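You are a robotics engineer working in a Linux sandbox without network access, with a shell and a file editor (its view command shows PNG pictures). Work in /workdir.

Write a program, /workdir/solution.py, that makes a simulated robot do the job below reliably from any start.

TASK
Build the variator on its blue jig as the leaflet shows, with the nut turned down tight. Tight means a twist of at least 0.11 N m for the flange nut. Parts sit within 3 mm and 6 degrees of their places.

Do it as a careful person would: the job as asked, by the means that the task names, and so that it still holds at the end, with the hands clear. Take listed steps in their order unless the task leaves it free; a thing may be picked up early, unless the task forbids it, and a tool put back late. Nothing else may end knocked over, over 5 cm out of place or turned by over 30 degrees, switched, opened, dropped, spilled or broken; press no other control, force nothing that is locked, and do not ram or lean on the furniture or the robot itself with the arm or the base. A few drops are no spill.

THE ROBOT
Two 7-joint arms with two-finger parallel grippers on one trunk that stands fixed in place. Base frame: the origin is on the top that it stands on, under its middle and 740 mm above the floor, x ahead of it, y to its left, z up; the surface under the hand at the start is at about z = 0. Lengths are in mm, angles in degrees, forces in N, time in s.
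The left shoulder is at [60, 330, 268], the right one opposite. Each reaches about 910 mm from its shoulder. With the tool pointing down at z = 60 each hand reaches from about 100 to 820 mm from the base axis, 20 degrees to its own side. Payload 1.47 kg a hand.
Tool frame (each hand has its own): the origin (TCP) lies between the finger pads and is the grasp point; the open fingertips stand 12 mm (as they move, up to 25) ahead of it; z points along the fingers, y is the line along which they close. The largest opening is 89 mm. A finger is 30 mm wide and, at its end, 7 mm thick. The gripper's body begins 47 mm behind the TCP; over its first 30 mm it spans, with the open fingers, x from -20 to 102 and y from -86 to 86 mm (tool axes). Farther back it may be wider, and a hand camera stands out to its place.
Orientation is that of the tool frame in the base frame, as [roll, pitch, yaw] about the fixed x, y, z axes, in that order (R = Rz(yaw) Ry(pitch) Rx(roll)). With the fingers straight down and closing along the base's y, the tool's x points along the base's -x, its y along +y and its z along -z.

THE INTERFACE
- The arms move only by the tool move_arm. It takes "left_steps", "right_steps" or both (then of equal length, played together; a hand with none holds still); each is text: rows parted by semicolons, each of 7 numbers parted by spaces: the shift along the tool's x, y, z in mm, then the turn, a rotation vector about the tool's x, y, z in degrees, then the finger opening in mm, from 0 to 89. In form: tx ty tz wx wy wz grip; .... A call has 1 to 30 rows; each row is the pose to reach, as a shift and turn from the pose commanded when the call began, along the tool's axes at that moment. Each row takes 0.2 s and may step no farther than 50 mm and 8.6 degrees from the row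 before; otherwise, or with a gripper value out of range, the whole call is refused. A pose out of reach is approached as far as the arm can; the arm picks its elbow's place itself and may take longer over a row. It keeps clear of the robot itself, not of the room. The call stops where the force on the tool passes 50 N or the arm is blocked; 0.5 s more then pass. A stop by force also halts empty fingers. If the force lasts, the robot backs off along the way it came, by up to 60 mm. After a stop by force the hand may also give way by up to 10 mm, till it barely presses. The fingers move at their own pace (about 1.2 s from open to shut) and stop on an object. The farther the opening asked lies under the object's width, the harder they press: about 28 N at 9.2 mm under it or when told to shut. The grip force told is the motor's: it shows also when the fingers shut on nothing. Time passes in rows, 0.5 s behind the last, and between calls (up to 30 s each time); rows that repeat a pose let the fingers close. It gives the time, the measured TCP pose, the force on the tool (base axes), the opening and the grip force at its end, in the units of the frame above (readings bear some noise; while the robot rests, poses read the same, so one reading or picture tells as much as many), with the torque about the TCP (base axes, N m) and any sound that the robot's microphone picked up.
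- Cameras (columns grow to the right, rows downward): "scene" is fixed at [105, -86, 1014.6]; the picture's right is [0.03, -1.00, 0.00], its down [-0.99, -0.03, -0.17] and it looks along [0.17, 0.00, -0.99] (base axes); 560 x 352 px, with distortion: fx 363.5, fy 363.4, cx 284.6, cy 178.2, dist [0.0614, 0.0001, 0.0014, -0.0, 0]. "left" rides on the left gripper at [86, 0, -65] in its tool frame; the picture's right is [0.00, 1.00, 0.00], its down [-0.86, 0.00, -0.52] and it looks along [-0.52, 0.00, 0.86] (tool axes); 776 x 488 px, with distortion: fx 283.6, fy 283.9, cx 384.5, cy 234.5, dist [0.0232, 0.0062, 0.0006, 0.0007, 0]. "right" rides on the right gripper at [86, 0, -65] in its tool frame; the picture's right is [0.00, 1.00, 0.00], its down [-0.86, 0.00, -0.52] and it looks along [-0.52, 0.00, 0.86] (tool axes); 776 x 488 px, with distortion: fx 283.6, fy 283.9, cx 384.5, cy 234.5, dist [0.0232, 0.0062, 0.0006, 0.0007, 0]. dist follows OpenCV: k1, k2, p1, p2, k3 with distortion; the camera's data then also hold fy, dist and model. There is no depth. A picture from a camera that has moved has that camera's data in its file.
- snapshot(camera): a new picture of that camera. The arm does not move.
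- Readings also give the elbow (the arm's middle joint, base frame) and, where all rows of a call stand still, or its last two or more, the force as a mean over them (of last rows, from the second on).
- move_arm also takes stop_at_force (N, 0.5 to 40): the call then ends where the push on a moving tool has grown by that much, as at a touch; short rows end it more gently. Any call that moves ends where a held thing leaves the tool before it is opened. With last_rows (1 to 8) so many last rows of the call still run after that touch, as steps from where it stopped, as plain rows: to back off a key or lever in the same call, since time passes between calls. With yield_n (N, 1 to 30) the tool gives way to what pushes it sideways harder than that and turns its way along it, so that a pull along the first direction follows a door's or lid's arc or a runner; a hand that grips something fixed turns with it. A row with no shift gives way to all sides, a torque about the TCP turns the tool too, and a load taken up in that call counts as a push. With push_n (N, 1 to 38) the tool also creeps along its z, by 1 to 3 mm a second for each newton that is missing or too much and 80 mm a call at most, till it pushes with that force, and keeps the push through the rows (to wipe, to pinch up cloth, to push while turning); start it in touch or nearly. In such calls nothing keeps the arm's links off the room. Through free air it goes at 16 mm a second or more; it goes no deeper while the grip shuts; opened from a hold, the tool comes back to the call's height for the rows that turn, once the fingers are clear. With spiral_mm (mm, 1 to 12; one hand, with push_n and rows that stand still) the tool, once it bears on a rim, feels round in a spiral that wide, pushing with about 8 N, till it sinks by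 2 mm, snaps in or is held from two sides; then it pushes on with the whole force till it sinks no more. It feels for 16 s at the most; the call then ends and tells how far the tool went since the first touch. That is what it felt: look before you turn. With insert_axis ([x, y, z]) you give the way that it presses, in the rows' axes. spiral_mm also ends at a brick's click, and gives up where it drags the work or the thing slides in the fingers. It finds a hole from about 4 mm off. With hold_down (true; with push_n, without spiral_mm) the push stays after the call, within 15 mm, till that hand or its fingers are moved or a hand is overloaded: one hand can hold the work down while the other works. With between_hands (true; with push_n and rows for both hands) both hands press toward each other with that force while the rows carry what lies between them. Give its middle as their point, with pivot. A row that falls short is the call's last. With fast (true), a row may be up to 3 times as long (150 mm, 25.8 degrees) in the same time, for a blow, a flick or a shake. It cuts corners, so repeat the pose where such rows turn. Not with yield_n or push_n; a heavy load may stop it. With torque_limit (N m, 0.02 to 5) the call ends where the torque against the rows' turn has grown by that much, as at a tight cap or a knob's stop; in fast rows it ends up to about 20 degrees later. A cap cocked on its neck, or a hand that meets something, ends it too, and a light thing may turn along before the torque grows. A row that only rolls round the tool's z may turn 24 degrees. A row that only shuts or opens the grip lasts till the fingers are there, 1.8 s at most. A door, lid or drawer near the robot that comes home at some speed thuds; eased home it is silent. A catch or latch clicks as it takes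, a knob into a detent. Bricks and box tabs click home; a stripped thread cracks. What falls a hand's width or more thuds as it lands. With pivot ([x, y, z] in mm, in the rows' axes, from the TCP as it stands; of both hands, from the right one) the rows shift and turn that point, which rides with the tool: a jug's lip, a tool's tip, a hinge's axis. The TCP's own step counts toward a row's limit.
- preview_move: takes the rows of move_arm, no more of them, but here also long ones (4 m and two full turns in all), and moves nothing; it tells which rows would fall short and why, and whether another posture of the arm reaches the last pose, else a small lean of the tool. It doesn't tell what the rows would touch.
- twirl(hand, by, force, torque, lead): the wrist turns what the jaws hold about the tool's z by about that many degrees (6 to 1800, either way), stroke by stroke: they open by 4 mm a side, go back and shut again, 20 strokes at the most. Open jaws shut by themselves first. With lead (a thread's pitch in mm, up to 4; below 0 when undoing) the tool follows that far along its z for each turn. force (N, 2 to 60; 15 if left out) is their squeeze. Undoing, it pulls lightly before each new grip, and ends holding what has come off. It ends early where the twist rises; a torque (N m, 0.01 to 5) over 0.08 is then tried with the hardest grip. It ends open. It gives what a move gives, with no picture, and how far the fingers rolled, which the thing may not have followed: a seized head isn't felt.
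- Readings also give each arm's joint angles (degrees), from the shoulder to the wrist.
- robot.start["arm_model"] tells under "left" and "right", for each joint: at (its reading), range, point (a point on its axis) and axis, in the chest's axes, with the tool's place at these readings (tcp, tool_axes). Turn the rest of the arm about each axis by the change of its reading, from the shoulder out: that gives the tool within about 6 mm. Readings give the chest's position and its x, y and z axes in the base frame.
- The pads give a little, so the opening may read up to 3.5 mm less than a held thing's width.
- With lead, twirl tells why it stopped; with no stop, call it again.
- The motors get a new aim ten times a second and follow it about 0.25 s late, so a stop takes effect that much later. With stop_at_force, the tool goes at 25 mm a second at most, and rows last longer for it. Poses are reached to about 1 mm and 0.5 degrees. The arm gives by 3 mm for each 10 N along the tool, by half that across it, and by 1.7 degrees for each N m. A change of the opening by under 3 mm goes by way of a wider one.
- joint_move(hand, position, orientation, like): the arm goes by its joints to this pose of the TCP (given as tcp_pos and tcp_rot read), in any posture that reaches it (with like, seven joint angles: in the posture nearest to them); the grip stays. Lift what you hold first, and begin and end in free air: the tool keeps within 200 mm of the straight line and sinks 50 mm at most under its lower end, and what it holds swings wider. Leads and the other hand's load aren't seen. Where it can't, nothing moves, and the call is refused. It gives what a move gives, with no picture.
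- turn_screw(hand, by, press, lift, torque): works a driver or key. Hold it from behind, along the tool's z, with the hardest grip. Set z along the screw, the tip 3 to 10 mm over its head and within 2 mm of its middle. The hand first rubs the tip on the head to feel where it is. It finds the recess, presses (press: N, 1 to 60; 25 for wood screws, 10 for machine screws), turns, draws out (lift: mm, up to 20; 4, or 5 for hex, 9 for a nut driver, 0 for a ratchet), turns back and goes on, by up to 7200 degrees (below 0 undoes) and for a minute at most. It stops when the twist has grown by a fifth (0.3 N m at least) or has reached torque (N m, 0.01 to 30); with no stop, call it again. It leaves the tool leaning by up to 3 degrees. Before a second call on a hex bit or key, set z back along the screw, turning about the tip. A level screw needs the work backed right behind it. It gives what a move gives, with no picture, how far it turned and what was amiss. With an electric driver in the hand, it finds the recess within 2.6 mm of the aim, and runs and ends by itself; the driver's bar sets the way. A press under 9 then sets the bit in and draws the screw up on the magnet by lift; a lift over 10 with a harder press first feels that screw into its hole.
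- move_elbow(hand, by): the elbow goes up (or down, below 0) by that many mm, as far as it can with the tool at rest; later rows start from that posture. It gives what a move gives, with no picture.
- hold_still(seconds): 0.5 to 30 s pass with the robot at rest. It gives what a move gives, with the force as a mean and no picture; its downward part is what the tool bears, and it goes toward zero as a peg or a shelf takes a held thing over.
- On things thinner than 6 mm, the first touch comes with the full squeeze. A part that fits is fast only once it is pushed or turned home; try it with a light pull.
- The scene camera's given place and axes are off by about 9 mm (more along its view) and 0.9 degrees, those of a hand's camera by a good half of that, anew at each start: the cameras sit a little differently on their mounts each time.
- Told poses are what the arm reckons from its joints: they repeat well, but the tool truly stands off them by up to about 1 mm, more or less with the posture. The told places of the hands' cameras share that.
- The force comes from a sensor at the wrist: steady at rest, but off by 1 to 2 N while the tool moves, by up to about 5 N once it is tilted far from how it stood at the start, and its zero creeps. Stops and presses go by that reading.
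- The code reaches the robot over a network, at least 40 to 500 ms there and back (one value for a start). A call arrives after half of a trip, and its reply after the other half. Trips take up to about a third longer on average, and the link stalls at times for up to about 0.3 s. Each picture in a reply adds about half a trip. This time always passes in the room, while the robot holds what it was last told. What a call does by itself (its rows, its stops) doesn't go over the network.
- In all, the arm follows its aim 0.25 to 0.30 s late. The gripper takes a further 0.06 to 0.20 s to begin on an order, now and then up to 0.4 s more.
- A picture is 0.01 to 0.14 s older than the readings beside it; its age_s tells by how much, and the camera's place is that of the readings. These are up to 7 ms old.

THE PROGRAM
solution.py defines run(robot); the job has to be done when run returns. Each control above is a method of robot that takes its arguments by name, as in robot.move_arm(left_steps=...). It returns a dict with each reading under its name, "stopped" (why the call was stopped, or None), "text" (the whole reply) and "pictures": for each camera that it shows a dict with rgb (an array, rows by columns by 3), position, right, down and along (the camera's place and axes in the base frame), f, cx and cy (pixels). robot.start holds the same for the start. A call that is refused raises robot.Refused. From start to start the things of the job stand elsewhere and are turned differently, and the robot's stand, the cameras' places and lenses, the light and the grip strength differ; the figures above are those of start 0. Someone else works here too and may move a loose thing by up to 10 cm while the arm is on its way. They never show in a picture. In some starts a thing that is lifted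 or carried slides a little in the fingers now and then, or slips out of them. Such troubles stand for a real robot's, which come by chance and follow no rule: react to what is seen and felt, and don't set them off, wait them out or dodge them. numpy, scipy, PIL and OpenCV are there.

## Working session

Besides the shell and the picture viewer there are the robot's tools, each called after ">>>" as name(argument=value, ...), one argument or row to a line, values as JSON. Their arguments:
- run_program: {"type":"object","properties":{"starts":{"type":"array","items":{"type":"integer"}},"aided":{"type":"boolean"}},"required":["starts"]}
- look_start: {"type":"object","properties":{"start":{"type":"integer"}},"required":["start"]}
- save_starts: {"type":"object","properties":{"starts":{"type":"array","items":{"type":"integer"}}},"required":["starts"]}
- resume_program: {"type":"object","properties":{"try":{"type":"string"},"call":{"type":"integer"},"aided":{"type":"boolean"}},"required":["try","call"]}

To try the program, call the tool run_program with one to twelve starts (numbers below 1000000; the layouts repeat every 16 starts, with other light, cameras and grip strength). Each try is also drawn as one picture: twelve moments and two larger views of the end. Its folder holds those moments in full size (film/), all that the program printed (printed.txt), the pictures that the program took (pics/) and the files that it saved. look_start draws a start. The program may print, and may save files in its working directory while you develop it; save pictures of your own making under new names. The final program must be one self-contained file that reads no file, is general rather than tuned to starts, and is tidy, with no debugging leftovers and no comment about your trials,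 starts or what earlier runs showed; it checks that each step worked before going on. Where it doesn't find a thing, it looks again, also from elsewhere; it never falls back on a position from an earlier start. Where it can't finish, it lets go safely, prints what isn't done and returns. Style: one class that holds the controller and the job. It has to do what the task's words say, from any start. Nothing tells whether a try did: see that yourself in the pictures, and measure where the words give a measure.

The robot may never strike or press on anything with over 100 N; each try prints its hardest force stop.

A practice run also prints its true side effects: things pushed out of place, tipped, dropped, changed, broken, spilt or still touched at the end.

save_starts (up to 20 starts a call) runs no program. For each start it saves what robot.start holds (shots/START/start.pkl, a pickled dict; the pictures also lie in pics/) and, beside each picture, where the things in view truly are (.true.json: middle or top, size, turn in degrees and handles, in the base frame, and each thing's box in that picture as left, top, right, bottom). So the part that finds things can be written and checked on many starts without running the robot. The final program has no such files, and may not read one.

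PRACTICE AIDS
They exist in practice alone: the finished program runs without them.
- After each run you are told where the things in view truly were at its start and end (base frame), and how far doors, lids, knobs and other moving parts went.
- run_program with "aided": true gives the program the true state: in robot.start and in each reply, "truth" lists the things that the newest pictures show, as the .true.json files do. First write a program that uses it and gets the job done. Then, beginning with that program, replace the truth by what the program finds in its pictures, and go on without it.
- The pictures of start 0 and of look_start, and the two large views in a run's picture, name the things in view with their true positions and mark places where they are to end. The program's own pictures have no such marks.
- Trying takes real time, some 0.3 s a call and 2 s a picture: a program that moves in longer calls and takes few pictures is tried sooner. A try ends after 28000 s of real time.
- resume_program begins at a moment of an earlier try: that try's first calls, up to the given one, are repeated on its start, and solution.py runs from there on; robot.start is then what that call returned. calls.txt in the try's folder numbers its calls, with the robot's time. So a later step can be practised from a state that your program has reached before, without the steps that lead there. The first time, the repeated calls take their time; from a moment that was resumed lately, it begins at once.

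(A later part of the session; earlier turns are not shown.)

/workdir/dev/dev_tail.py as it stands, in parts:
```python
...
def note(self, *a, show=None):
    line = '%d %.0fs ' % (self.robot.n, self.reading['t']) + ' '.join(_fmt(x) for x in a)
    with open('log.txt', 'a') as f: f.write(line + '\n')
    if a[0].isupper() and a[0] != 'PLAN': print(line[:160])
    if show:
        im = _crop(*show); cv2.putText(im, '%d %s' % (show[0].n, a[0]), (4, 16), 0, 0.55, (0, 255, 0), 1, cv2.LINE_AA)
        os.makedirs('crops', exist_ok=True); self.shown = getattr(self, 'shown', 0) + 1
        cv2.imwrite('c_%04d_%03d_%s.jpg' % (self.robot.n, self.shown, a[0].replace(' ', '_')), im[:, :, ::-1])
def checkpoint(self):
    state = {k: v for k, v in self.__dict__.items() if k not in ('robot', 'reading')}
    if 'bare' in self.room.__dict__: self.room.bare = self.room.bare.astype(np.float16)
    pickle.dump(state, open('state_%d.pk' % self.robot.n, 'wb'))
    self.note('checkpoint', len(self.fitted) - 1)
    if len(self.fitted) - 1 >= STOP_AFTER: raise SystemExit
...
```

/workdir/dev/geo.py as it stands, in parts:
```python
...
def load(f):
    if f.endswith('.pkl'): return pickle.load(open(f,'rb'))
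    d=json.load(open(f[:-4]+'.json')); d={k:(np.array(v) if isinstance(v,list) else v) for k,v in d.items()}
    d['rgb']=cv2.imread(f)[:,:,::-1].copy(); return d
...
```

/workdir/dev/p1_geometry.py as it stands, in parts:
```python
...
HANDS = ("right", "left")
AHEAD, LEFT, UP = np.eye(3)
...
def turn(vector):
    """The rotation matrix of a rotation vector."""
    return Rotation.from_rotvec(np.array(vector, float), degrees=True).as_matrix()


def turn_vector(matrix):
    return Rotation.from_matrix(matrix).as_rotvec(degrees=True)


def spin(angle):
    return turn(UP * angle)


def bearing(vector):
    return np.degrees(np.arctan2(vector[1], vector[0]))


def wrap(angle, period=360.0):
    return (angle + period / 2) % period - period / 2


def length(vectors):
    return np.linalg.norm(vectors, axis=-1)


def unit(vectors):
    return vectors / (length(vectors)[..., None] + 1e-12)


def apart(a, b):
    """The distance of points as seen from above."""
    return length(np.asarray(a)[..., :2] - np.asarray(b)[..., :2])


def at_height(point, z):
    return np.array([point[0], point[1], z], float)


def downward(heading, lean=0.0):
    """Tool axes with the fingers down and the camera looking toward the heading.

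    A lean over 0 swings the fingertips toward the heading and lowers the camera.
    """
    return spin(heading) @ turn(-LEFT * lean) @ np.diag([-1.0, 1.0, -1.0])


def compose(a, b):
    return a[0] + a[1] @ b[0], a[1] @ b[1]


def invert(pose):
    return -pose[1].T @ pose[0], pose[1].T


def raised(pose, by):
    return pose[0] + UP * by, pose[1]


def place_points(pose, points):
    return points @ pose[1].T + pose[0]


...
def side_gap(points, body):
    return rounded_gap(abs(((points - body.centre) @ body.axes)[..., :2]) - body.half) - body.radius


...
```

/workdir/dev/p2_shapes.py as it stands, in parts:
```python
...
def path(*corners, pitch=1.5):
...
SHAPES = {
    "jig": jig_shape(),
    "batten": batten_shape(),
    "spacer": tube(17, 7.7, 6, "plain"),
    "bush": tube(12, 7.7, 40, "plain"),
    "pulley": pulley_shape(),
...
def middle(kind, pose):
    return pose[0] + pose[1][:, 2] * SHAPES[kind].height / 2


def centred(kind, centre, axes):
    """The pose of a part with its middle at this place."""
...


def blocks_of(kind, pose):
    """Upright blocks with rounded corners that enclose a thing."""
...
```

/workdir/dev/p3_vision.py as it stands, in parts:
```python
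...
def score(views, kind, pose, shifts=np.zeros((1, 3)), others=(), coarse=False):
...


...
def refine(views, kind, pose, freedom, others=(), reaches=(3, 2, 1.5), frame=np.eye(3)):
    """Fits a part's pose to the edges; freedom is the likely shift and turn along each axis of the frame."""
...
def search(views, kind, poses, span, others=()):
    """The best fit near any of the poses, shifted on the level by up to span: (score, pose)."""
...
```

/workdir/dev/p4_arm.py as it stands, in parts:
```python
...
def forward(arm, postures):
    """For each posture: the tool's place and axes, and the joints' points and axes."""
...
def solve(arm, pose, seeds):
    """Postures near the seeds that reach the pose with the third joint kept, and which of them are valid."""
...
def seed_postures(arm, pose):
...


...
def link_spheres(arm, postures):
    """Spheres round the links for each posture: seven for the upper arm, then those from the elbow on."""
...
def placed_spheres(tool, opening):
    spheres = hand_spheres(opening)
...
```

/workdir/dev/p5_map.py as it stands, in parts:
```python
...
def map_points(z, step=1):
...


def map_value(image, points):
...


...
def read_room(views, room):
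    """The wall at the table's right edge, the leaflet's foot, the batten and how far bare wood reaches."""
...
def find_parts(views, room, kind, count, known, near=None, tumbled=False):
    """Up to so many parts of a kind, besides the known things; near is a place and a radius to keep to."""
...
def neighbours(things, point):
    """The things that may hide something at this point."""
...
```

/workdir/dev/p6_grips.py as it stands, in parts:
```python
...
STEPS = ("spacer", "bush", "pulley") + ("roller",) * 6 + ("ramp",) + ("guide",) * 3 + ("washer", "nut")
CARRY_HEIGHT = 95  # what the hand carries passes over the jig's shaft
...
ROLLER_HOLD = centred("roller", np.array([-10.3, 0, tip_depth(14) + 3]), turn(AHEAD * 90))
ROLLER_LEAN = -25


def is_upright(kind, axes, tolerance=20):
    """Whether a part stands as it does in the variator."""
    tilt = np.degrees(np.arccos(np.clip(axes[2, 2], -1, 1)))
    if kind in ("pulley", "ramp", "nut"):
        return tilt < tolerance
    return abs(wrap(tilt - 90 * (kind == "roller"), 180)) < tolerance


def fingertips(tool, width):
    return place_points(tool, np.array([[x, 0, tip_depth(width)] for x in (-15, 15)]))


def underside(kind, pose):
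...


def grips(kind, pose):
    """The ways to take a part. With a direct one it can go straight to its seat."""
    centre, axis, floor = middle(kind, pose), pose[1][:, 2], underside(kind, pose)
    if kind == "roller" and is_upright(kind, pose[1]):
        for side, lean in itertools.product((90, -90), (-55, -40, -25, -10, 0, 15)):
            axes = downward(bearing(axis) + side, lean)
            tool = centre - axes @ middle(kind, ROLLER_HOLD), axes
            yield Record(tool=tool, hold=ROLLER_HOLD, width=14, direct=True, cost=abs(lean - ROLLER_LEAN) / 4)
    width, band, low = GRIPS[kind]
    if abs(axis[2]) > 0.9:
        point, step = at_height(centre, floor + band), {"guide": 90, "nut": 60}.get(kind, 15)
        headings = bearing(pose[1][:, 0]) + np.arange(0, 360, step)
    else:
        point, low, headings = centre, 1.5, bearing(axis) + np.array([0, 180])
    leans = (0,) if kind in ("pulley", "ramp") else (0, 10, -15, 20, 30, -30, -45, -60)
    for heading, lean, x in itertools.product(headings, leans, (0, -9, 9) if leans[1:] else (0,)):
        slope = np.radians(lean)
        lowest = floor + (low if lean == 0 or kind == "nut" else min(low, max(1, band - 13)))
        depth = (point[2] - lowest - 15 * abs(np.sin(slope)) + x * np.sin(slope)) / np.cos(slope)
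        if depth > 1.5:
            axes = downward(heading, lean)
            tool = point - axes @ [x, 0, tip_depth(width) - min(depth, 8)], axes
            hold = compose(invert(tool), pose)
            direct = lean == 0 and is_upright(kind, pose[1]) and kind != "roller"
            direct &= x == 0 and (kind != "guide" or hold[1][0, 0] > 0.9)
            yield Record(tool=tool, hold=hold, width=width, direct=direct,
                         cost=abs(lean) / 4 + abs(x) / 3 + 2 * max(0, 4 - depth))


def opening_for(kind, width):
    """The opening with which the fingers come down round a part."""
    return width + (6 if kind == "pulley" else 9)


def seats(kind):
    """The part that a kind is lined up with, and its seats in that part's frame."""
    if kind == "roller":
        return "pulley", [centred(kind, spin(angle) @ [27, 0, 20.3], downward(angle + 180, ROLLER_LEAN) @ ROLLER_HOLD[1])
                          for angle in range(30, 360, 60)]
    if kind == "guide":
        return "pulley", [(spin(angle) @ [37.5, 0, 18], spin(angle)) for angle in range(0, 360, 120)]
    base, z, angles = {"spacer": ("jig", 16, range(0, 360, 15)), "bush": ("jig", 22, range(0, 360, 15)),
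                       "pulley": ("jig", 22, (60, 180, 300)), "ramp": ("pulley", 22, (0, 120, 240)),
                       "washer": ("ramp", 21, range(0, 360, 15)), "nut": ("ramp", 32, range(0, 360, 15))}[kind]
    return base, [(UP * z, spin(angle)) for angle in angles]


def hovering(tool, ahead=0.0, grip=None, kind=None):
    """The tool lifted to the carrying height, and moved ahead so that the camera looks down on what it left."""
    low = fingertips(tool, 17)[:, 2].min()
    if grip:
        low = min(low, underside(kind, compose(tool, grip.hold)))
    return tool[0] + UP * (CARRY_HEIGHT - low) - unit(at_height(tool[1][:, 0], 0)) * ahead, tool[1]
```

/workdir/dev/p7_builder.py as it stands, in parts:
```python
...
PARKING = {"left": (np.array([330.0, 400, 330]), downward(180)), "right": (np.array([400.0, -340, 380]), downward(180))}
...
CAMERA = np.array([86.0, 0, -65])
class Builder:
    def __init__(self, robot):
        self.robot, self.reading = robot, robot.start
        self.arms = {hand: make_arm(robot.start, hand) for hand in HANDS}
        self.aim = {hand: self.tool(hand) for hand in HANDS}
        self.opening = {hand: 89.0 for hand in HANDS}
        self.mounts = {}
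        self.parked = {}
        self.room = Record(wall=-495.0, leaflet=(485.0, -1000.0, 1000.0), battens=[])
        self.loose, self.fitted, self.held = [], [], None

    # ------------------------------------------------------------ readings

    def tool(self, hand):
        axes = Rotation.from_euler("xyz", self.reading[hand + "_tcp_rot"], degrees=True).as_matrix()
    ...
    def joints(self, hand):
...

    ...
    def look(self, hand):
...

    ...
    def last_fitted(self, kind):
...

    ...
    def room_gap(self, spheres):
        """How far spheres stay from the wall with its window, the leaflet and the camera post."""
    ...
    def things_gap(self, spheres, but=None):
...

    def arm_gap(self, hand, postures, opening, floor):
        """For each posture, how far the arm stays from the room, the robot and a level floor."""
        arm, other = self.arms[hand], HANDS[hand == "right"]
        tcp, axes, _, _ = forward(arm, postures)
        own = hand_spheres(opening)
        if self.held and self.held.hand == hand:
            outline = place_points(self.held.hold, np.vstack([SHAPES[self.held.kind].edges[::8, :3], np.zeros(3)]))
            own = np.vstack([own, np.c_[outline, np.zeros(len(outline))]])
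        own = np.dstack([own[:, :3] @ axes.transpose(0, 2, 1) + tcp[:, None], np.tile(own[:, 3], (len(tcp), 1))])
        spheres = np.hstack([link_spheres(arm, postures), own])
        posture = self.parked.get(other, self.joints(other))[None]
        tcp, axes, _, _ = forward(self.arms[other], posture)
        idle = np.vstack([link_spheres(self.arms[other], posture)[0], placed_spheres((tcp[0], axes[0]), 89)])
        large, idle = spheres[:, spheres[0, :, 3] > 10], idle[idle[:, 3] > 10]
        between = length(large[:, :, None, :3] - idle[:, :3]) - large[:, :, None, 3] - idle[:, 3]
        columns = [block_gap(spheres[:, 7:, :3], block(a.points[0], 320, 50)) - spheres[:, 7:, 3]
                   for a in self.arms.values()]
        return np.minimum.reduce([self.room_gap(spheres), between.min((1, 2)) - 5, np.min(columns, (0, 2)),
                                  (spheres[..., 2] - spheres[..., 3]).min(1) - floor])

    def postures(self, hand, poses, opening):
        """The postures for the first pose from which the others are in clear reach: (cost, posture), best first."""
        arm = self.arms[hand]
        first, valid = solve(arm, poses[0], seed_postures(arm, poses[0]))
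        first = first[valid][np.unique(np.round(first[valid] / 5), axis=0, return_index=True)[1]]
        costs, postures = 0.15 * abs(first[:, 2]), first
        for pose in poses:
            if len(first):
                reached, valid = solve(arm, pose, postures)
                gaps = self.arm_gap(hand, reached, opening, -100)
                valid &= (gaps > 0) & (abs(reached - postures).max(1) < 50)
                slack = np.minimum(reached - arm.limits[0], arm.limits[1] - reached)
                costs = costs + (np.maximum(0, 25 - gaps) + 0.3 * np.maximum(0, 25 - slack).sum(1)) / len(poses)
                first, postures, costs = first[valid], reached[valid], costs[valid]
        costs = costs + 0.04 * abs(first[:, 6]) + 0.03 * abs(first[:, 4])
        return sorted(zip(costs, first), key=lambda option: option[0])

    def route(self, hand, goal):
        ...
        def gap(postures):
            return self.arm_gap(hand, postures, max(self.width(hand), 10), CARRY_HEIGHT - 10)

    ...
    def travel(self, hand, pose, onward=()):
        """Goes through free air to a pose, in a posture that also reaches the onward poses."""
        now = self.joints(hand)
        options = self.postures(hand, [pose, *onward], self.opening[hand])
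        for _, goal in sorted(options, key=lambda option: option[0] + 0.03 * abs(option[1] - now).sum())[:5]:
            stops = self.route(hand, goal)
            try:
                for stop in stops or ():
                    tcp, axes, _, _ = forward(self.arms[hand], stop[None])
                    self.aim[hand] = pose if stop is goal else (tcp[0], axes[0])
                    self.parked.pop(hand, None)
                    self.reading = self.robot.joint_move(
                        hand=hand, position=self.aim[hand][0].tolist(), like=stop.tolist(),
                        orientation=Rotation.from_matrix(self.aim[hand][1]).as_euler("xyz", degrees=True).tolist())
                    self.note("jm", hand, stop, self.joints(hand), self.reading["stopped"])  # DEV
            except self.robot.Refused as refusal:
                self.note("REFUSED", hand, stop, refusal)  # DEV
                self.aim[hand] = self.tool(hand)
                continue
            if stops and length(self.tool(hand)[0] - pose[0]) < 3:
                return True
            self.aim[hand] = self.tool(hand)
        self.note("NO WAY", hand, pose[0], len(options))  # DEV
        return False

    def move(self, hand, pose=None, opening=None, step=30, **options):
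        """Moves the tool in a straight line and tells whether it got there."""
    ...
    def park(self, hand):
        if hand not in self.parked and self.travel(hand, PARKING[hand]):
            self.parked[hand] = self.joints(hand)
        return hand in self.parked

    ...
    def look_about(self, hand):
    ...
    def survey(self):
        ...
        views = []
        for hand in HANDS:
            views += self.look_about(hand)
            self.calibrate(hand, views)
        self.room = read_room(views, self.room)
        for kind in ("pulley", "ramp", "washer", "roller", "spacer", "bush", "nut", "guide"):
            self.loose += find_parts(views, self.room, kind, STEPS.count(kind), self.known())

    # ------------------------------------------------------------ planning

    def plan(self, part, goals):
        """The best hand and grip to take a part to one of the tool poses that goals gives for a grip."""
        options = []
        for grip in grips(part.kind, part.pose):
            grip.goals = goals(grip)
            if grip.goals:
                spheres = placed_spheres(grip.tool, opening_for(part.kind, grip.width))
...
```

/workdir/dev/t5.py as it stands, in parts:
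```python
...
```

```bash
cd /workdir/dev; python - <<'E'
s=open('p6_grips.py').read()
a=s.index('def seats(kind)')
s=s[:a]+'''def seats(kind):
    """The part that a kind is lined up with, and its seats in that part's frame."""
    if kind == "roller":
        return "pulley", [centred(kind, spin(angle) @ [27, 0, 15], downward(angle + 180, ROLLER_LEAN) @ ROLLER_HOLD[1])
                          for angle in range(30, 360, 60)]
    if kind == "guide":
        return "pulley", [(spin(angle) @ [37.4, 0, 18], spin(angle)) for angle in range(0, 360, 120)]
    base, z, angles = {"spacer": ("jig", 16, range(0, 360, 15)), "bush": ("jig", 22, range(0, 360, 15)),
                       "pulley": ("jig", 22, (60, 180, 300)), "ramp": ("pulley", 22, (0, 120, 240)),
                       "washer": ("ramp", 21, range(0, 360, 15)), "nut": ("ramp", 25.5, range(0, 360, 15))}[kind]
    return base, [(UP * z, spin(angle)) for angle in angles]


def hovering(tool, ahead=0.0, grip=None):
    """The tool lifted to the carrying height, and moved ahead so that the camera looks down on what it left."""
    low = fingertips(tool, 17)[:, 2].min()
    if grip:
        low = min(low, underside(grip.kind, compose(tool, grip.hold)))
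    return tool[0] + UP * (CARRY_HEIGHT - low) - unit(at_height(tool[1][:, 0], 0)) * ahead, tool[1]


def is_alike(a, b):
    return length(a[0] - b[0]) < 15 and length(turn_vector(a[1].T @ b[1])) < 20


'''
s=s.replace("yield Record(tool=tool, hold=ROLLER_HOLD, width=14, direct=True, cost","yield Record(kind=kind, tool=tool, hold=ROLLER_HOLD, width=14, direct=True, cost")
s=s.replace("yield Record(tool=tool, hold=hold, width=width, direct=direct,","yield Record(kind=kind, tool=tool, hold=hold, width=width, direct=direct,")
s=s.replace('''def opening_for(kind, width):
    """The opening with which the fingers come down round a part."""
    return width + (6 if kind == "pulley" else 9)''','''def opening_for(grip):
    """The opening with which the fingers come down round a part."""
    return grip.width + (6 if grip.kind == "pulley" else 9)''')
s=s.replace('''ROLLER_LEAN = -25
''','''ROLLER_LEAN = -25
RELEASE = {"roller": 5.3, "nut": 8}  # how high over its seat a part is when the hand has brought it there
''')
open('p6_grips.py','w').write(s)

s=open('p7_builder.py').read()
a=s.index('    # ------------------------------------------------------------ planning')
s=s[:a]+'''    def look_down_at(self, spot):
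        """Two pictures of a spot, from above and from the side."""
        views = []
        for hand in sorted(HANDS, key=lambda hand: hand in self.parked):
            reach = bearing(spot - self.arms[hand].points[0])
            self.park(HANDS[hand == "right"])
            for angle, back in ((180, 20), (90, 90), (270, 90), (180, 120), (0, 90)):
                axes = downward(reach + angle, -15)
                eye = at_height(spot, 240) + axes[:, 0] * back
                if len(views) < 2 and self.travel(hand, (eye - axes @ CAMERA, axes)):
                    views.append(self.look(hand))
            if len(views) == 2:
                break
        return views

    def seek(self, kind, near=None, views=()):
        """Looks for a part that is not where it was: in the given views, round a spot, then all over the table."""
        def found(views, area):
            known = self.known() + [Record(kind=kind, pose=pose) for other, pose in self.phantoms if other == kind]
            parts = (find_parts(views, self.room, kind, 1, known, area)
                     or find_parts(views, self.room, kind, 1, known, area, tumbled=True))
            self.note("SEEK", kind, len(views), *[x for p in parts for x in (middle(kind, p.pose), p.pose[1][:, 2], p.merit)])  # DEV
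            self.loose += parts
            return bool(parts)

        if near is not None and ((views and found(views, (near, 120))) or found(self.look_down_at(near), (near, 200))):
            return True
        return found([view for hand in HANDS for view in self.look_about(hand)], None)

    # ------------------------------------------------------------ planning

    def plan(self, parts, goals):
        """The best part, hand and grip with which one of the goals for that grip can be reached, or None."""
        options = []
        for part in parts:
            for grip in grips(part.kind, part.pose):
                grip.goals = goals(grip)
                if not grip.goals:
                    continue
                spheres = placed_spheres(grip.tool, opening_for(grip))
                gap = min(self.things_gap(spheres, part), self.room_gap(spheres))
                for hand in HANDS:
                    if gap > 0.3 and not any(other == hand and is_alike(tool, grip.tool) for other, tool in self.failed):
                        far = max(0, apart(grip.tool[0], self.arms[hand].points[0]) - 450) / 25
                        cost = grip.cost + 3 * max(0, 8 - gap) + far + 4 * (hand in self.parked)
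                        options.append((cost + grip.goals[0].cost, hand, grip, part))
        best, feasible = None, 0
        for cost, hand, grip, part in sorted(options, key=lambda option: option[0]):
            if best and (cost > best.cost or feasible > 12):
                break
            taking = self.postures(hand, [hovering(grip.tool), grip.tool], opening_for(grip))
            putting = self.reachable(hand, grip, grip.goals) if taking else []
            if putting:
                feasible += 1
                cost += taking[0][0] + putting[0][0] - grip.goals[0].cost
                if not best or cost < best.cost:
                    best = Record(cost=cost, hand=hand, grip=grip, part=part)
        if best:  # DEV
            self.note("PLAN", best.part.kind, goals.__name__, best.hand, best.cost, best.grip.tool[0], bearing(-best.grip.tool[1][:, 0]), np.degrees(np.arcsin(-best.grip.tool[1][2, 0])))  # DEV
        return best

    def reachable(self, hand, grip, goals, enough=3):
        """The first few goals that the hand reaches with a part in this grip: (cost, goal), best first."""
        found = []
        for goal in goals[:16]:
            if len(found) < enough and (goal.base or self.things_gap(placed_spheres(goal.tool, opening_for(grip))) > 8):
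                postures = self.postures(hand, [hovering(goal.tool, 0, grip), goal.tool], opening_for(grip))
                found += [(goal.cost + cost, goal) for cost, _ in postures[:1]]
        return sorted(found, key=lambda option: option[0])

    def free_seats(self, kind):
        base, places = seats(kind)
        base, taken = self.last_fitted(base), [middle(kind, thing.pose) for thing in self.fitted if thing.kind == kind]
        return base, [place for place in places
                      if all(apart(centre, middle(kind, compose(base.pose, place))) > 12 for centre in taken)]

    def seat_goals(self, grip):
        """The tool poses that bring a part in this grip to a free seat."""
        if not grip.direct:
            return []
        base, places = self.free_seats(grip.kind)
        goals = []
        for place in places:
            tool = compose(raised(compose(base.pose, place), RELEASE.get(grip.kind, 0)), invert(grip.hold))
            goals.append(Record(tool=tool, base=base, place=place, cost=abs(wrap(bearing(tool[1][:, 0]))) / 60))
        return sorted(goals, key=lambda goal: goal.cost)

    def free_spots(self):
        """Some places on bare wood, in easy reach and well away from everything."""
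        points = map_points(0, 10).reshape(-1, 3)
        jig = self.fitted[0].pose[0]
        points = points[(apart(points, jig) > 130) & (apart(points, jig) < 260) & (points[:, 0] > 200)]
        bodies = [body for thing in self.known() for body in blocks_of(thing.kind, thing.pose)]
        room = np.min([side_gap(points, body) for body in bodies] + [map_value(self.room.bare, points)], 0)
        worth = np.minimum(room, 70) - apart(points, at_height((320, jig[1] / 2), 0)) / 10
        spots = []
        for point in points[np.argsort(-worth)]:
            if len(spots) < 3 and all(apart(point, spot) > 70 for spot in spots):
                spots.append(point)
        return spots

    def table_goals(self, grip):
        """The tool poses that set a part in this grip down on a free spot, the right way up if it can be turned so."""
        stances = []
        for lean in (0, 10, -15, 20, -25, 30, -30, -45, -60, -70):
            tool = np.zeros(3), downward(0, lean)
            pose = compose(tool, grip.hold)
            low = min(underside(grip.kind, pose), fingertips(tool, grip.width)[:, 2].min() - 1)
            drop, tilt = underside(grip.kind, pose) - low, tilt_of(grip.kind, pose[1])
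            if drop < 7 and tilt < (22 if grip.kind == "roller" else 8):
                stances.append((2 * drop + tilt / 2 + abs(lean) / 10, at_height(-middle(grip.kind, pose), -low), tool[1]))
        if not stances:
            return []
        cost, offset, axes = min(stances, key=lambda stance: stance[0])
        return [Record(tool=(spot + spin(heading) @ offset, spin(heading) @ axes), base=None, cost=cost + rank + k)
                for k, heading in enumerate((180, 225, 135, 270, 90)) for rank, spot in enumerate(self.spots)]

    # ------------------------------------------------------------ taking and setting down

    def hover(self, hand, tool, grip=None):
        """Goes to where the camera looks down on a pose that the tool is to reach next."""
        self.park(HANDS[hand == "right"])
        onward = [hovering(tool, 0, grip), tool]
        leads = (60, 30, 0) if abs(tool[1][2, 2]) > 0.95 else (0,)
        return any(self.travel(hand, hovering(tool, ahead, grip), onward) for ahead in leads)

    def sight(self, views, part, span):
        """Measures a loose part anew and tells whether it is there."""
        kind, others = part.kind, neighbours(self.known(part), part.pose[0])
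        turns = SHAPES[kind].period > 0 or abs(part.pose[1][2, 2]) < 0.9
        poses = [raised(centred(kind, middle(kind, part.pose), spin(angle) @ part.pose[1]), z)
                 for angle in ((0, -10, 10) if turns else (0,)) for z in ((0, -6, 6) if kind == "roller" else (0,))]
        _, pose = search(views, kind, poses, span, others)
        pose = refine(views, kind, pose, [1, 1, 1.5 * (len(views) > 1), 0, 0, 3 * turns], others)
        merit = score(views, kind, pose, others=others)[0]
        self.note("sight", kind, middle(kind, pose), bearing(pose[1][:, 0]), merit, show=(views[-1], [(kind, pose)], others))  # DEV
        if merit < 0.42:
            return False
        part.pose = pose
        return True

    def follow(self, plan):
        """Lets the planned grip follow the part's newly measured pose."""
        old, kind = plan.grip, plan.part.kind
        plan.grip = min((grip for grip in grips(kind, plan.part.pose) if grip.direct == old.direct), default=old,
                        key=lambda grip: length(turn_vector(grip.tool[1].T @ old.tool[1]))
                        + length(middle(kind, grip.hold) - middle(kind, old.hold)))

    def approach(self, plan):
        """Brings the open fingers round a part, looking twice on the way."""
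        hand, part, views = plan.hand, plan.part, []
        self.move(hand, opening=opening_for(plan.grip))
        if not self.hover(hand, plan.grip.tool):
            self.failed.append((hand, plan.grip.tool))
            return False
        for span in (7, 2):
            views.append(self.look(hand))
            if not self.sight(views, part, span):
                self.move(hand, hovering(self.aim[hand]))
                self.loose.remove(part)
                self.phantoms.append((part.kind, part.pose))
                self.seek(part.kind, part.pose[0], views[-1:])
                return False
            self.follow(plan)
            tool = plan.grip.tool
            clear = blocks_of(part.kind, part.pose)[0].top - fingertips(tool, 17)[:, 2].min()
            self.move(hand, (at_height(tool[0], self.aim[hand][0][2]), tool[1]))
            if len(views) == 1:
                self.move(hand, raised(tool, clear + 28), stop_at_force=6)
        self.move(hand, tool, stop_at_force=4)
        if length(self.tool(hand)[0] - tool[0]) > 2.2:
            self.note("BLOCKED", self.tool(hand)[0] - tool[0])  # DEV
            self.failed.append((hand, tool))
            self.move(hand, hovering(self.aim[hand]))
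            return False
        return True

    def take(self, plan):
        hand, part = plan.hand, plan.part
        if not self.approach(plan):
            return False
        grip = plan.grip
        self.move(hand, opening=grip.width - 12)
        tool = self.tool(hand)
        centre = place_points(invert(tool), middle(part.kind, part.pose)) * [1, 0, 1]
        self.held = Record(kind=part.kind, hand=hand, width=grip.width, direct=grip.direct,
                           hold=centred(part.kind, centre, grip.hold[1]))
        if not self.is_holding():
            self.note("MISSED", self.width(hand))  # DEV
            self.failed.append((hand, grip.tool))
            self.let_go()
            return False
        self.loose.remove(part)
        self.move(hand, hovering(self.aim[hand], 0, self.held), step=15)
        return True

    def is_holding(self):
        return abs(self.width(self.held.hand) - self.held.width) < 3

    def let_go(self, by=8):
        hand, width = self.held.hand, self.held.width
        self.held = None
        self.move(hand, opening=max(width, self.width(hand)) + by)
        self.move(hand, raised(self.aim[hand], 16), step=8)
        self.move(hand, hovering(self.aim[hand]))

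    def recover(self):
        """Finds the part that has left the fingers."""
        kind, near = self.held.kind, self.tool(self.held.hand)[0]
        self.note("LOST", kind, near, self.width(self.held.hand))  # DEV
        self.let_go()
        self.phantoms = []
        self.seek(kind, near)

    def carry(self, goals):
        """Brings the held part over the best of the goals for its grip; gives that goal, or None."""
        hand = self.held.hand
        for _, goal in self.reachable(hand, self.held, goals(self.held), 6):
            if not self.is_holding():
                return None
            if self.hover(hand, goal.tool, self.held):
                return goal if self.is_holding() else None
        return None

    def set_down(self):
        """Sets the held part on a free spot of the table."""
        hand, kind = self.held.hand, self.held.kind
        self.spots = self.free_spots()
        goal = self.carry(self.table_goals)
        if goal:
            self.move(hand, hovering(goal.tool, 0, self.held))
            self.move(hand, raised(goal.tool, 12))
            self.move(hand, raised(goal.tool, -2), stop_at_force=3)
        if not self.is_holding():
            return self.recover()
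        if not goal:
            raise RuntimeError(f"there is no place to set the {kind} down")
        pose = compose(self.tool(hand), self.held.hold)
        self.let_go()
        self.loose.append(Record(kind=kind, pose=at_rest(kind, pose)))

    def shift(self, parts):
        """Moves one of the parts to a free spot; tells whether there was a way to try."""
        self.spots = self.free_spots()
        plan = self.plan(parts, self.table_goals)
        if plan and self.take(plan):
            self.set_down()
        return plan is not None

    # ------------------------------------------------------------ fitting

    def measure_hold(self, view):
        """Finds how the held part now sits between the fingers."""
        held, axes = self.held, view.tool[1]
        centre, pose = place_points(view.tool, middle(held.kind, held.hold)), compose(view.tool, held.hold)
        across = unit(np.cross(axes[:, 1], centre - view.camera[0]))
        steps = np.array([(a, b) for a in np.arange(-6, 6.1, 0.4) for b in (-0.8, -0.4, 0, 0.4, 0.8)])
        shifts = steps @ [across, axes[:, 1]]
        shift = shifts[np.argmax(score([view], held.kind, pose, shifts) - 0.01 * abs(steps[:, 0]))]
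        slid = length(shift) > 1.5
        pose = refine([view], held.kind, (pose[0] + shift, pose[1]), [1.5, 0.4, 1.5 if slid else 0.3, 0, 3 * slid, 1],
                      frame=axes, reaches=(2, 1.5))
        merit = score([view], held.kind, pose)[0]
        self.note("hold", middle(held.kind, compose(invert(view.tool), pose)) - middle(held.kind, held.hold), turn_vector(axes.T @ pose[1] @ held.hold[1].T), merit, show=(view, [(held.kind, pose)], ()))  # DEV
        held.hold = compose(invert(view.tool), pose)
        return merit > 0.3

    def measure_fitted(self, view, part):
        others = [(thing.kind, thing.pose) for thing in self.fitted if thing is not part]
        if self.held:
            others.append((self.held.kind, compose(view.tool, self.held.hold)))
        _, pose = search([view], part.kind, [(part.pose[0], spin(angle) @ part.pose[1]) for angle in (0, -4, 4)], 2.5, others)
        before = part.pose  # DEV
        part.pose = refine([view], part.kind, pose, [1, 1, 0.5, 0, 0, 2], others)
        self.note("base", part.kind, part.pose[0], part.pose[0] - before[0], bearing(part.pose[1][:, 0]), score([view], part.kind, part.pose, others=others)[0], show=(view, [(part.kind, part.pose)], others))  # DEV

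    def line_up(self, goal):
        """Measures the held part and its seat in one picture; gives the tool's pose at the seat, or None."""
        held, view = self.held, self.look(self.held.hand)
        if not self.measure_hold(view):
            return None
        self.measure_fitted(view, goal.base)
        seat = compose(goal.base.pose, goal.place)
        if held.kind == "guide":
            ramp = self.last_fitted("ramp")
            self.measure_fitted(view, ramp)
            notch = min((compose(ramp.pose, place)[0] for place in seats("guide")[1]), key=lambda p: apart(p, seat[0]))
            self.note("notch", (notch - seat[0]) @ seat[1])  # DEV
            seat = seat[0] + seat[1][:, 1] * ((notch - seat[0]) @ seat[1][:, 1]) / 2, seat[1]
        hold = held.hold
        if held.kind == "roller":
            hold = ROLLER_HOLD[0] + LEFT * middle("roller", hold)[1], ROLLER_HOLD[1]
        return compose(raised(seat, RELEASE.get(held.kind, 0)), invert(hold))

    def press_in(self, tool):
        """Lowers the held part to its seat, feeling for the way if it lands on an edge; tells whether it got there."""
        hand, kind = self.held.hand, self.held.kind
        on_shaft = kind not in ("roller", "guide")
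        beyond, allowed = {"roller": (0, 1.5), "nut": (4, 1.5), "guide": (2.5, 4)}.get(kind, (3, 4))
        self.move(hand, hovering(tool, 0, self.held))
        for x, y in [(0, 0)] + ([] if on_shaft else [(0, 0.6), (0, -0.6), (-0.7, 0), (0.7, 0), (0, 1.2), (0, -1.2)]):
            aim = tool[0] + tool[1] @ [x, y, 0], tool[1]
            if x or y:
                self.move(hand, (at_height(aim[0], self.tool(hand)[0][2] + 3), aim[1]))
            self.move(hand, raised(aim, -beyond), stop_at_force=8 if on_shaft else 5)
            short = self.tool(hand)[0][2] - tool[0][2]
            self.note("short", kind, x, y, short)  # DEV
            if short < allowed or not self.is_holding():
                break
        if on_shaft and short >= allowed and self.is_holding():
            self.move(hand, push_n=8, spiral_mm=3, insert_axis=(tool[1].T @ -UP).tolist())
            short = self.tool(hand)[0][2] - tool[0][2]
            self.note("SPIRAL", kind, short, self.reading["stopped"])  # DEV
        return short < allowed and self.is_holding()

    def tighten(self, hand, seat):
        """Turns the nut down until the twist reaches the asked torque twice running."""
        firm = 0
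        for _ in range(8):
            self.reading = self.robot.twirl(hand=hand, by=1800, lead=1.25, torque=0.22)
            self.aim[hand] = self.tool(hand)
            self.note("twirl", self.tool(hand)[0], self.reading["fingers rolled"], self.reading["stopped"])  # DEV
            firm = firm + 1 if "torque" in (self.reading["stopped"] or "") else 0
            if firm == 2:
                return True
        return False

    def is_seated(self, hand, kind, seat):
        """Looks whether a part sits on its seat, and notes it as fitted if so."""
        self.move(hand, hovering(self.aim[hand], 50 * (kind != "roller")), opening=70)
        view, others = self.look(hand), [(thing.kind, thing.pose) for thing in self.fitted]
        angles = range(0, 60, 10) if kind == "nut" else (0, -4, 4) if SHAPES[kind].period else (0,)
        merit, pose = search([view], kind, [centred(kind, middle(kind, seat), spin(a) @ seat[1]) for a in angles], 2, others)
        self.note("seated", kind, middle(kind, pose), middle(kind, pose) - middle(kind, seat), bearing(pose[1][:, 0]), merit, show=(view, [(kind, pose)], others))  # DEV
        if merit > 0.35 and apart(middle(kind, pose), middle(kind, seat)) < 3:
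            self.fitted.append(Record(kind=kind, pose=pose))
            return True
        return False

    def insert(self):
        """Brings the held part to a seat and tells whether it sits there."""
        hand, kind = self.held.hand, self.held.kind
        for _ in range(3):
            goal = self.carry(self.seat_goals)
            tool = goal and self.line_up(goal)
            if not tool:
                break
            if self.press_in(tool):
                seat = compose(goal.base.pose, goal.place)
                if kind == "nut" and not self.tighten(hand, seat):
                    raise RuntimeError("the nut does not get tight")
                self.let_go(3 if kind == "roller" else 6)
                if self.is_seated(hand, kind, seat):
                    return True
                self.note("NOT SEATED", kind)  # DEV
                self.seek(kind, seat[0])
                return False
            self.note("JAM", kind)  # DEV
            self.move(hand, hovering(self.aim[hand], 0, self.held), step=10)
        self.set_down() if self.is_holding() else self.recover()
        return False

    def in_the_way(self, kind):
        """The loose parts that lie where the pulley will be, or on a part of this kind."""
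        jig, wanted = self.fitted[0].pose[0], [part for part in self.loose if part.kind == kind]
        early = STEPS.index(kind) <= STEPS.index("pulley")
        return [part for part in self.loose if part.kind != kind and (
            (early and part.kind != "pulley" and apart(middle(part.kind, part.pose), jig) < 62 + SHAPES[part.kind].radius)
            or any(side_gap(middle(part.kind, part.pose), blocks_of(kind, other.pose)[0]) < 2 for other in wanted))]

    def fit(self, kind):
        self.failed, self.phantoms = [], []
        for _ in range(14):
            parts, blocking = [part for part in self.loose if part.kind == kind], self.in_the_way(kind)
            if not parts:
                if not self.seek(kind):
                    raise RuntimeError(f"no {kind} is found")
            elif not (blocking and self.shift(blocking)):
                plan = self.plan(parts, self.seat_goals)
                if plan:
                    if self.take(plan) and self.insert():
                        return
                elif not self.shift(parts):
                    near = [other for other in self.loose if other.kind != kind
                            and any(apart(other.pose[0], part.pose[0]) < 80 for part in parts)]
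                    if not self.shift(near):
                        raise RuntimeError(f"the {kind} is out of reach")
        raise RuntimeError(f"the {kind} does not go in")

    def build(self):
        if not self.fitted:
            self.survey()
        for kind in STEPS[len(self.fitted) - 1:]:
            self.checkpoint()  # DEV
            self.fit(kind)
        self.checkpoint()  # DEV
        for hand in HANDS:
            self.park(hand)


def run(robot):
    Builder(robot).build()
'''
s=s.replace("""        self.loose, self.fitted, self.held = [], [], None
""","""        self.loose, self.fitted, self.held = [], [], None
        self.failed, self.phantoms, self.spots = [], [], []
        self.rest = {}
        self.rest = {hand: self.postures(hand, [PARKING[hand]], 89)[0][1] for hand in HANDS}
""")
# the idle arm: taken as parked when planning, as it stands when travelling
s=s.replace("def arm_gap(self, hand, postures, opening, floor):","def arm_gap(self, hand, postures, opening, floor, posture):")
s=s.replace('''"""For each posture, how far the arm stays from the room, the robot and a level floor."""''','''"""For each posture, how far the arm stays from the room, a level floor and the other arm in its posture."""''')
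s=s.replace("""        posture = self.parked.get(other, self.joints(other))[None]
        tcp, axes, _, _ = forward(self.arms[other], posture)
        idle = np.vstack([link_spheres(self.arms[other], posture)[0],""","""        tcp, axes, _, _ = forward(self.arms[other], posture[None])
        idle = np.vstack([link_spheres(self.arms[other], posture[None])[0],""")
s=s.replace("gaps = self.arm_gap(hand, reached, opening, -100)","gaps = self.arm_gap(hand, reached, opening, -100, self.rest[HANDS[hand == \"right\"]])")
s=s.replace("return self.arm_gap(hand, postures, max(self.width(hand), 10), CARRY_HEIGHT - 10)","return self.arm_gap(hand, postures, self.width(hand), CARRY_HEIGHT - 10, self.joints(HANDS[hand == \"right\"]))")
s=s.replace("""        self.rest = {}
        self.rest = {hand: self.postures(hand, [PARKING[hand]], 89)[0][1] for hand in HANDS}
""","""        self.rest = {hand: solve(arm, PARKING[hand], seed_postures(arm, PARKING[hand])[:1])[0][0]
                     for hand, arm in self.arms.items()}
""")
s=s.replace("self.parked = {}","self.parked = set()").replace("self.parked.pop(hand, None)","self.parked.discard(hand)").replace("self.parked[hand] = self.joints(hand)","self.parked.add(hand)")
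s=s.replace("self.loose.remove(part)","self.loose = [other for other in self.loose if other is not part]")
open('p7_builder.py','w').write(s)

s=open('p6_grips.py').read()
a=s.index('def is_upright'); b=s.index('def fingertips')
s=s[:a]+'''def tilt_of(kind, axes):
    """By how much a part is tilted from how it stands in the variator."""
    tilt = np.degrees(np.arccos(np.clip(axes[2, 2], -1, 1)))
    return tilt if kind in ("pulley", "ramp", "nut") else abs(wrap(tilt - 90 * (kind == "roller"), 180))


def at_rest(kind, pose):
    """The pose into which a part that is let go nearly the right way up settles on the table."""
    if kind == "roller":
        return centred(kind, at_height(middle(kind, pose), 9), spin(bearing(pose[1][:, 2]) + 90) @ turn(AHEAD * 90))
    return at_height(middle(kind, pose), 0), spin(bearing(pose[1][:, 0]))


'''+s[b:]
s=s.replace('if kind == "roller" and is_upright(kind, pose[1]):','if kind == "roller" and tilt_of(kind, pose[1]) < 20:').replace('lean == 0 and is_upright(kind, pose[1]) and','lean == 0 and tilt_of(kind, pose[1]) < 20 and')
open('p6_grips.py','w').write(s)
E
cat > t13.py <<'E'
# offline planning check on the saved surveys
from t7 import *
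import sys,lib
M=pickle.load(open('mounts.pk','rb'))
Builder.note=lambda s,*a,**k:None
for s in range(int(sys.argv[1]),16,2):
    f='census%d.pk'%s
    if not os.path.exists(f):
        V=survey(s); r=read_room(V,Record(leaflet=(485,-1000,1000))); known=[Record(kind='jig',pose=M[s,'right'][1])]+r.battens; L=[]
        for kind in ("pulley", "ramp", "washer", "roller", "spacer", "bush", "nut", "guide"): L+=find_parts(V,r,kind,STEPS.count(kind),known+L)
        pickle.dump((r,known[0],L),open(f,'wb'))
    r,jig,L=pickle.load(open(f,'rb'))
    b=Builder(Record(start=pickle.load(open(f'/workdir/shots/{s}/start.pkl','rb')))); b.room,b.fitted,b.loose=r,[jig],L
    out='%d way %s spots %s'%(s,[p.kind for p in b.in_the_way('spacer')],np.array(b.free_spots())[:,:2].round().tolist()); t0=time.time()
    for kind in dict.fromkeys(STEPS):
        for p in [p for p in b.loose if p.kind==kind]:
            t=time.time(); pl=b.plan([p],b.seat_goals); how='direct'
            if not pl: b.spots=b.free_spots(); pl=b.plan([p],b.table_goals); how='STAGE'
            if not pl: out+='\n    NONE %s %s %.0fs'%(kind,middle(kind,p.pose).round(),time.time()-t)
            elif how!='direct' or pl.cost>28: out+='\n    %s %s %s %s cost %.0f head %.0f lean %.0f %.0fs'%(how,kind,middle(kind,p.pose).round(),pl.hand,pl.cost,bearing(-pl.grip.tool[1][:,0]),np.degrees(np.arcsin(-pl.grip.tool[1][2,0])),time.time()-t)
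        base,pl=seats(kind); b.loose=[p for p in b.loose if p.kind!=kind]; b.fitted.append(Record(kind=kind,pose=compose(b.last_fitted(base).pose,pl[0])))
    print(out,'total %.0fs'%(time.time()-t0),flush=True)
E
export OMP_NUM_THREADS=1; timeout 560 python t13.py 0 > o0.txt 2>&1 & timeout 560 python t13.py 1; wait; cat o0.txt
```

```text
1 way ['roller'] spots [[304.0, -6.0], [314.0, 64.0], [464.0, -6.0]]
    direct spacer [ 196. -293.    3.] left cost 32 head 135 lean -0 1s
    STAGE roller [ 462. -426.    7.] right cost 35 head 150 lean 10 1s
    NONE roller [287. -97.  17.] 0s
    STAGE nut [ 122. -391.    6.] right cost 43 head 137 lean 30 2s total 11s
3 way ['roller'] spots [[264.0, 94.0], [424.0, 94.0], [304.0, -186.0]]
    NONE roller [329. -39.  17.] 0s total 10s
5 way [] spots [[424.0, -96.0], [204.0, -36.0], [354.0, 84.0]]
    STAGE guide [ 214. -136.    9.] left cost 9 head -17 lean -0 1s total 10s
7 way ['roller'] spots [[404.0, 174.0], [424.0, -146.0], [334.0, 104.0]]
    NONE roller [278. -28.  17.] 0s
    STAGE nut [   9. -176.    6.] right cost 38 head -34 lean 30 2s total 12s
9 way ['roller'] spots [[324.0, 94.0], [314.0, 164.0], [404.0, -176.0]]
    STAGE guide [ 160. -351.    9.] right cost 23 head 153 lean 30 2s total 10s
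11 way [] spots [[414.0, 34.0], [304.0, 134.0], [204.0, -186.0]] total 10s
13 way [] spots [[374.0, 54.0], [224.0, 204.0], [294.0, 244.0]]
    STAGE guide [  70. -168.    9.] left cost 33 head 174 lean 30 2s total 14s
15 way [] spots [[234.0, 84.0], [234.0, -176.0], [334.0, 84.0]]
    STAGE roller [ 307. -223.    7.] right cost 41 head -150 lean 10 3s
    NONE washer [  92. -199.    2.] 3s total 13s
0 way [] spots [[214.0, 74.0], [274.0, 114.0], [384.0, -286.0]] total 10s
2 way ['roller'] spots [[444.0, -6.0], [404.0, 124.0], [454.0, 74.0]]
    STAGE roller [338.   4.  17.] right cost 18 head -123 lean 10 0s total 9s
4 way ['roller'] spots [[264.0, 134.0], [444.0, 94.0], [444.0, -166.0]]
    NONE roller [277. -20.  17.] 0s total 10s
6 way ['roller'] spots [[374.0, -46.0], [254.0, 104.0], [304.0, 154.0]]
    NONE pulley [ 87. 187.  16.] 1s
    direct roller [ 230. -151.   17.] left cost 43 head 41 lean 15 0s
    STAGE nut [ 149. -252.    6.] right cost 25 head -151 lean 30 2s total 11s
8 way [] spots [[284.0, 94.0], [204.0, -156.0], [234.0, 144.0]]
    direct roller [  43. -153.    9.] right cost 37 head 91 lean -25 0s
    direct roller [ 60. -95.   9.] left cost 41 head 58 lean 15 0s total 8s
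10 way [] spots [[454.0, -36.0], [404.0, 134.0], [354.0, 184.0]] total 11s
12 way ['roller'] spots [[454.0, 84.0], [224.0, 144.0], [414.0, 164.0]]
    NONE roller [314. -26.  17.] 0s
    STAGE guide [ 181. -340.    9.] right cost 19 head -154 lean 30 2s total 11s
14 way ['roller'] spots [[404.0, -146.0], [434.0, 104.0], [204.0, -156.0]]
    NONE pulley [122. 167.  16.] 1s
    NONE roller [324. -27.  17.] 0s total 8s
```

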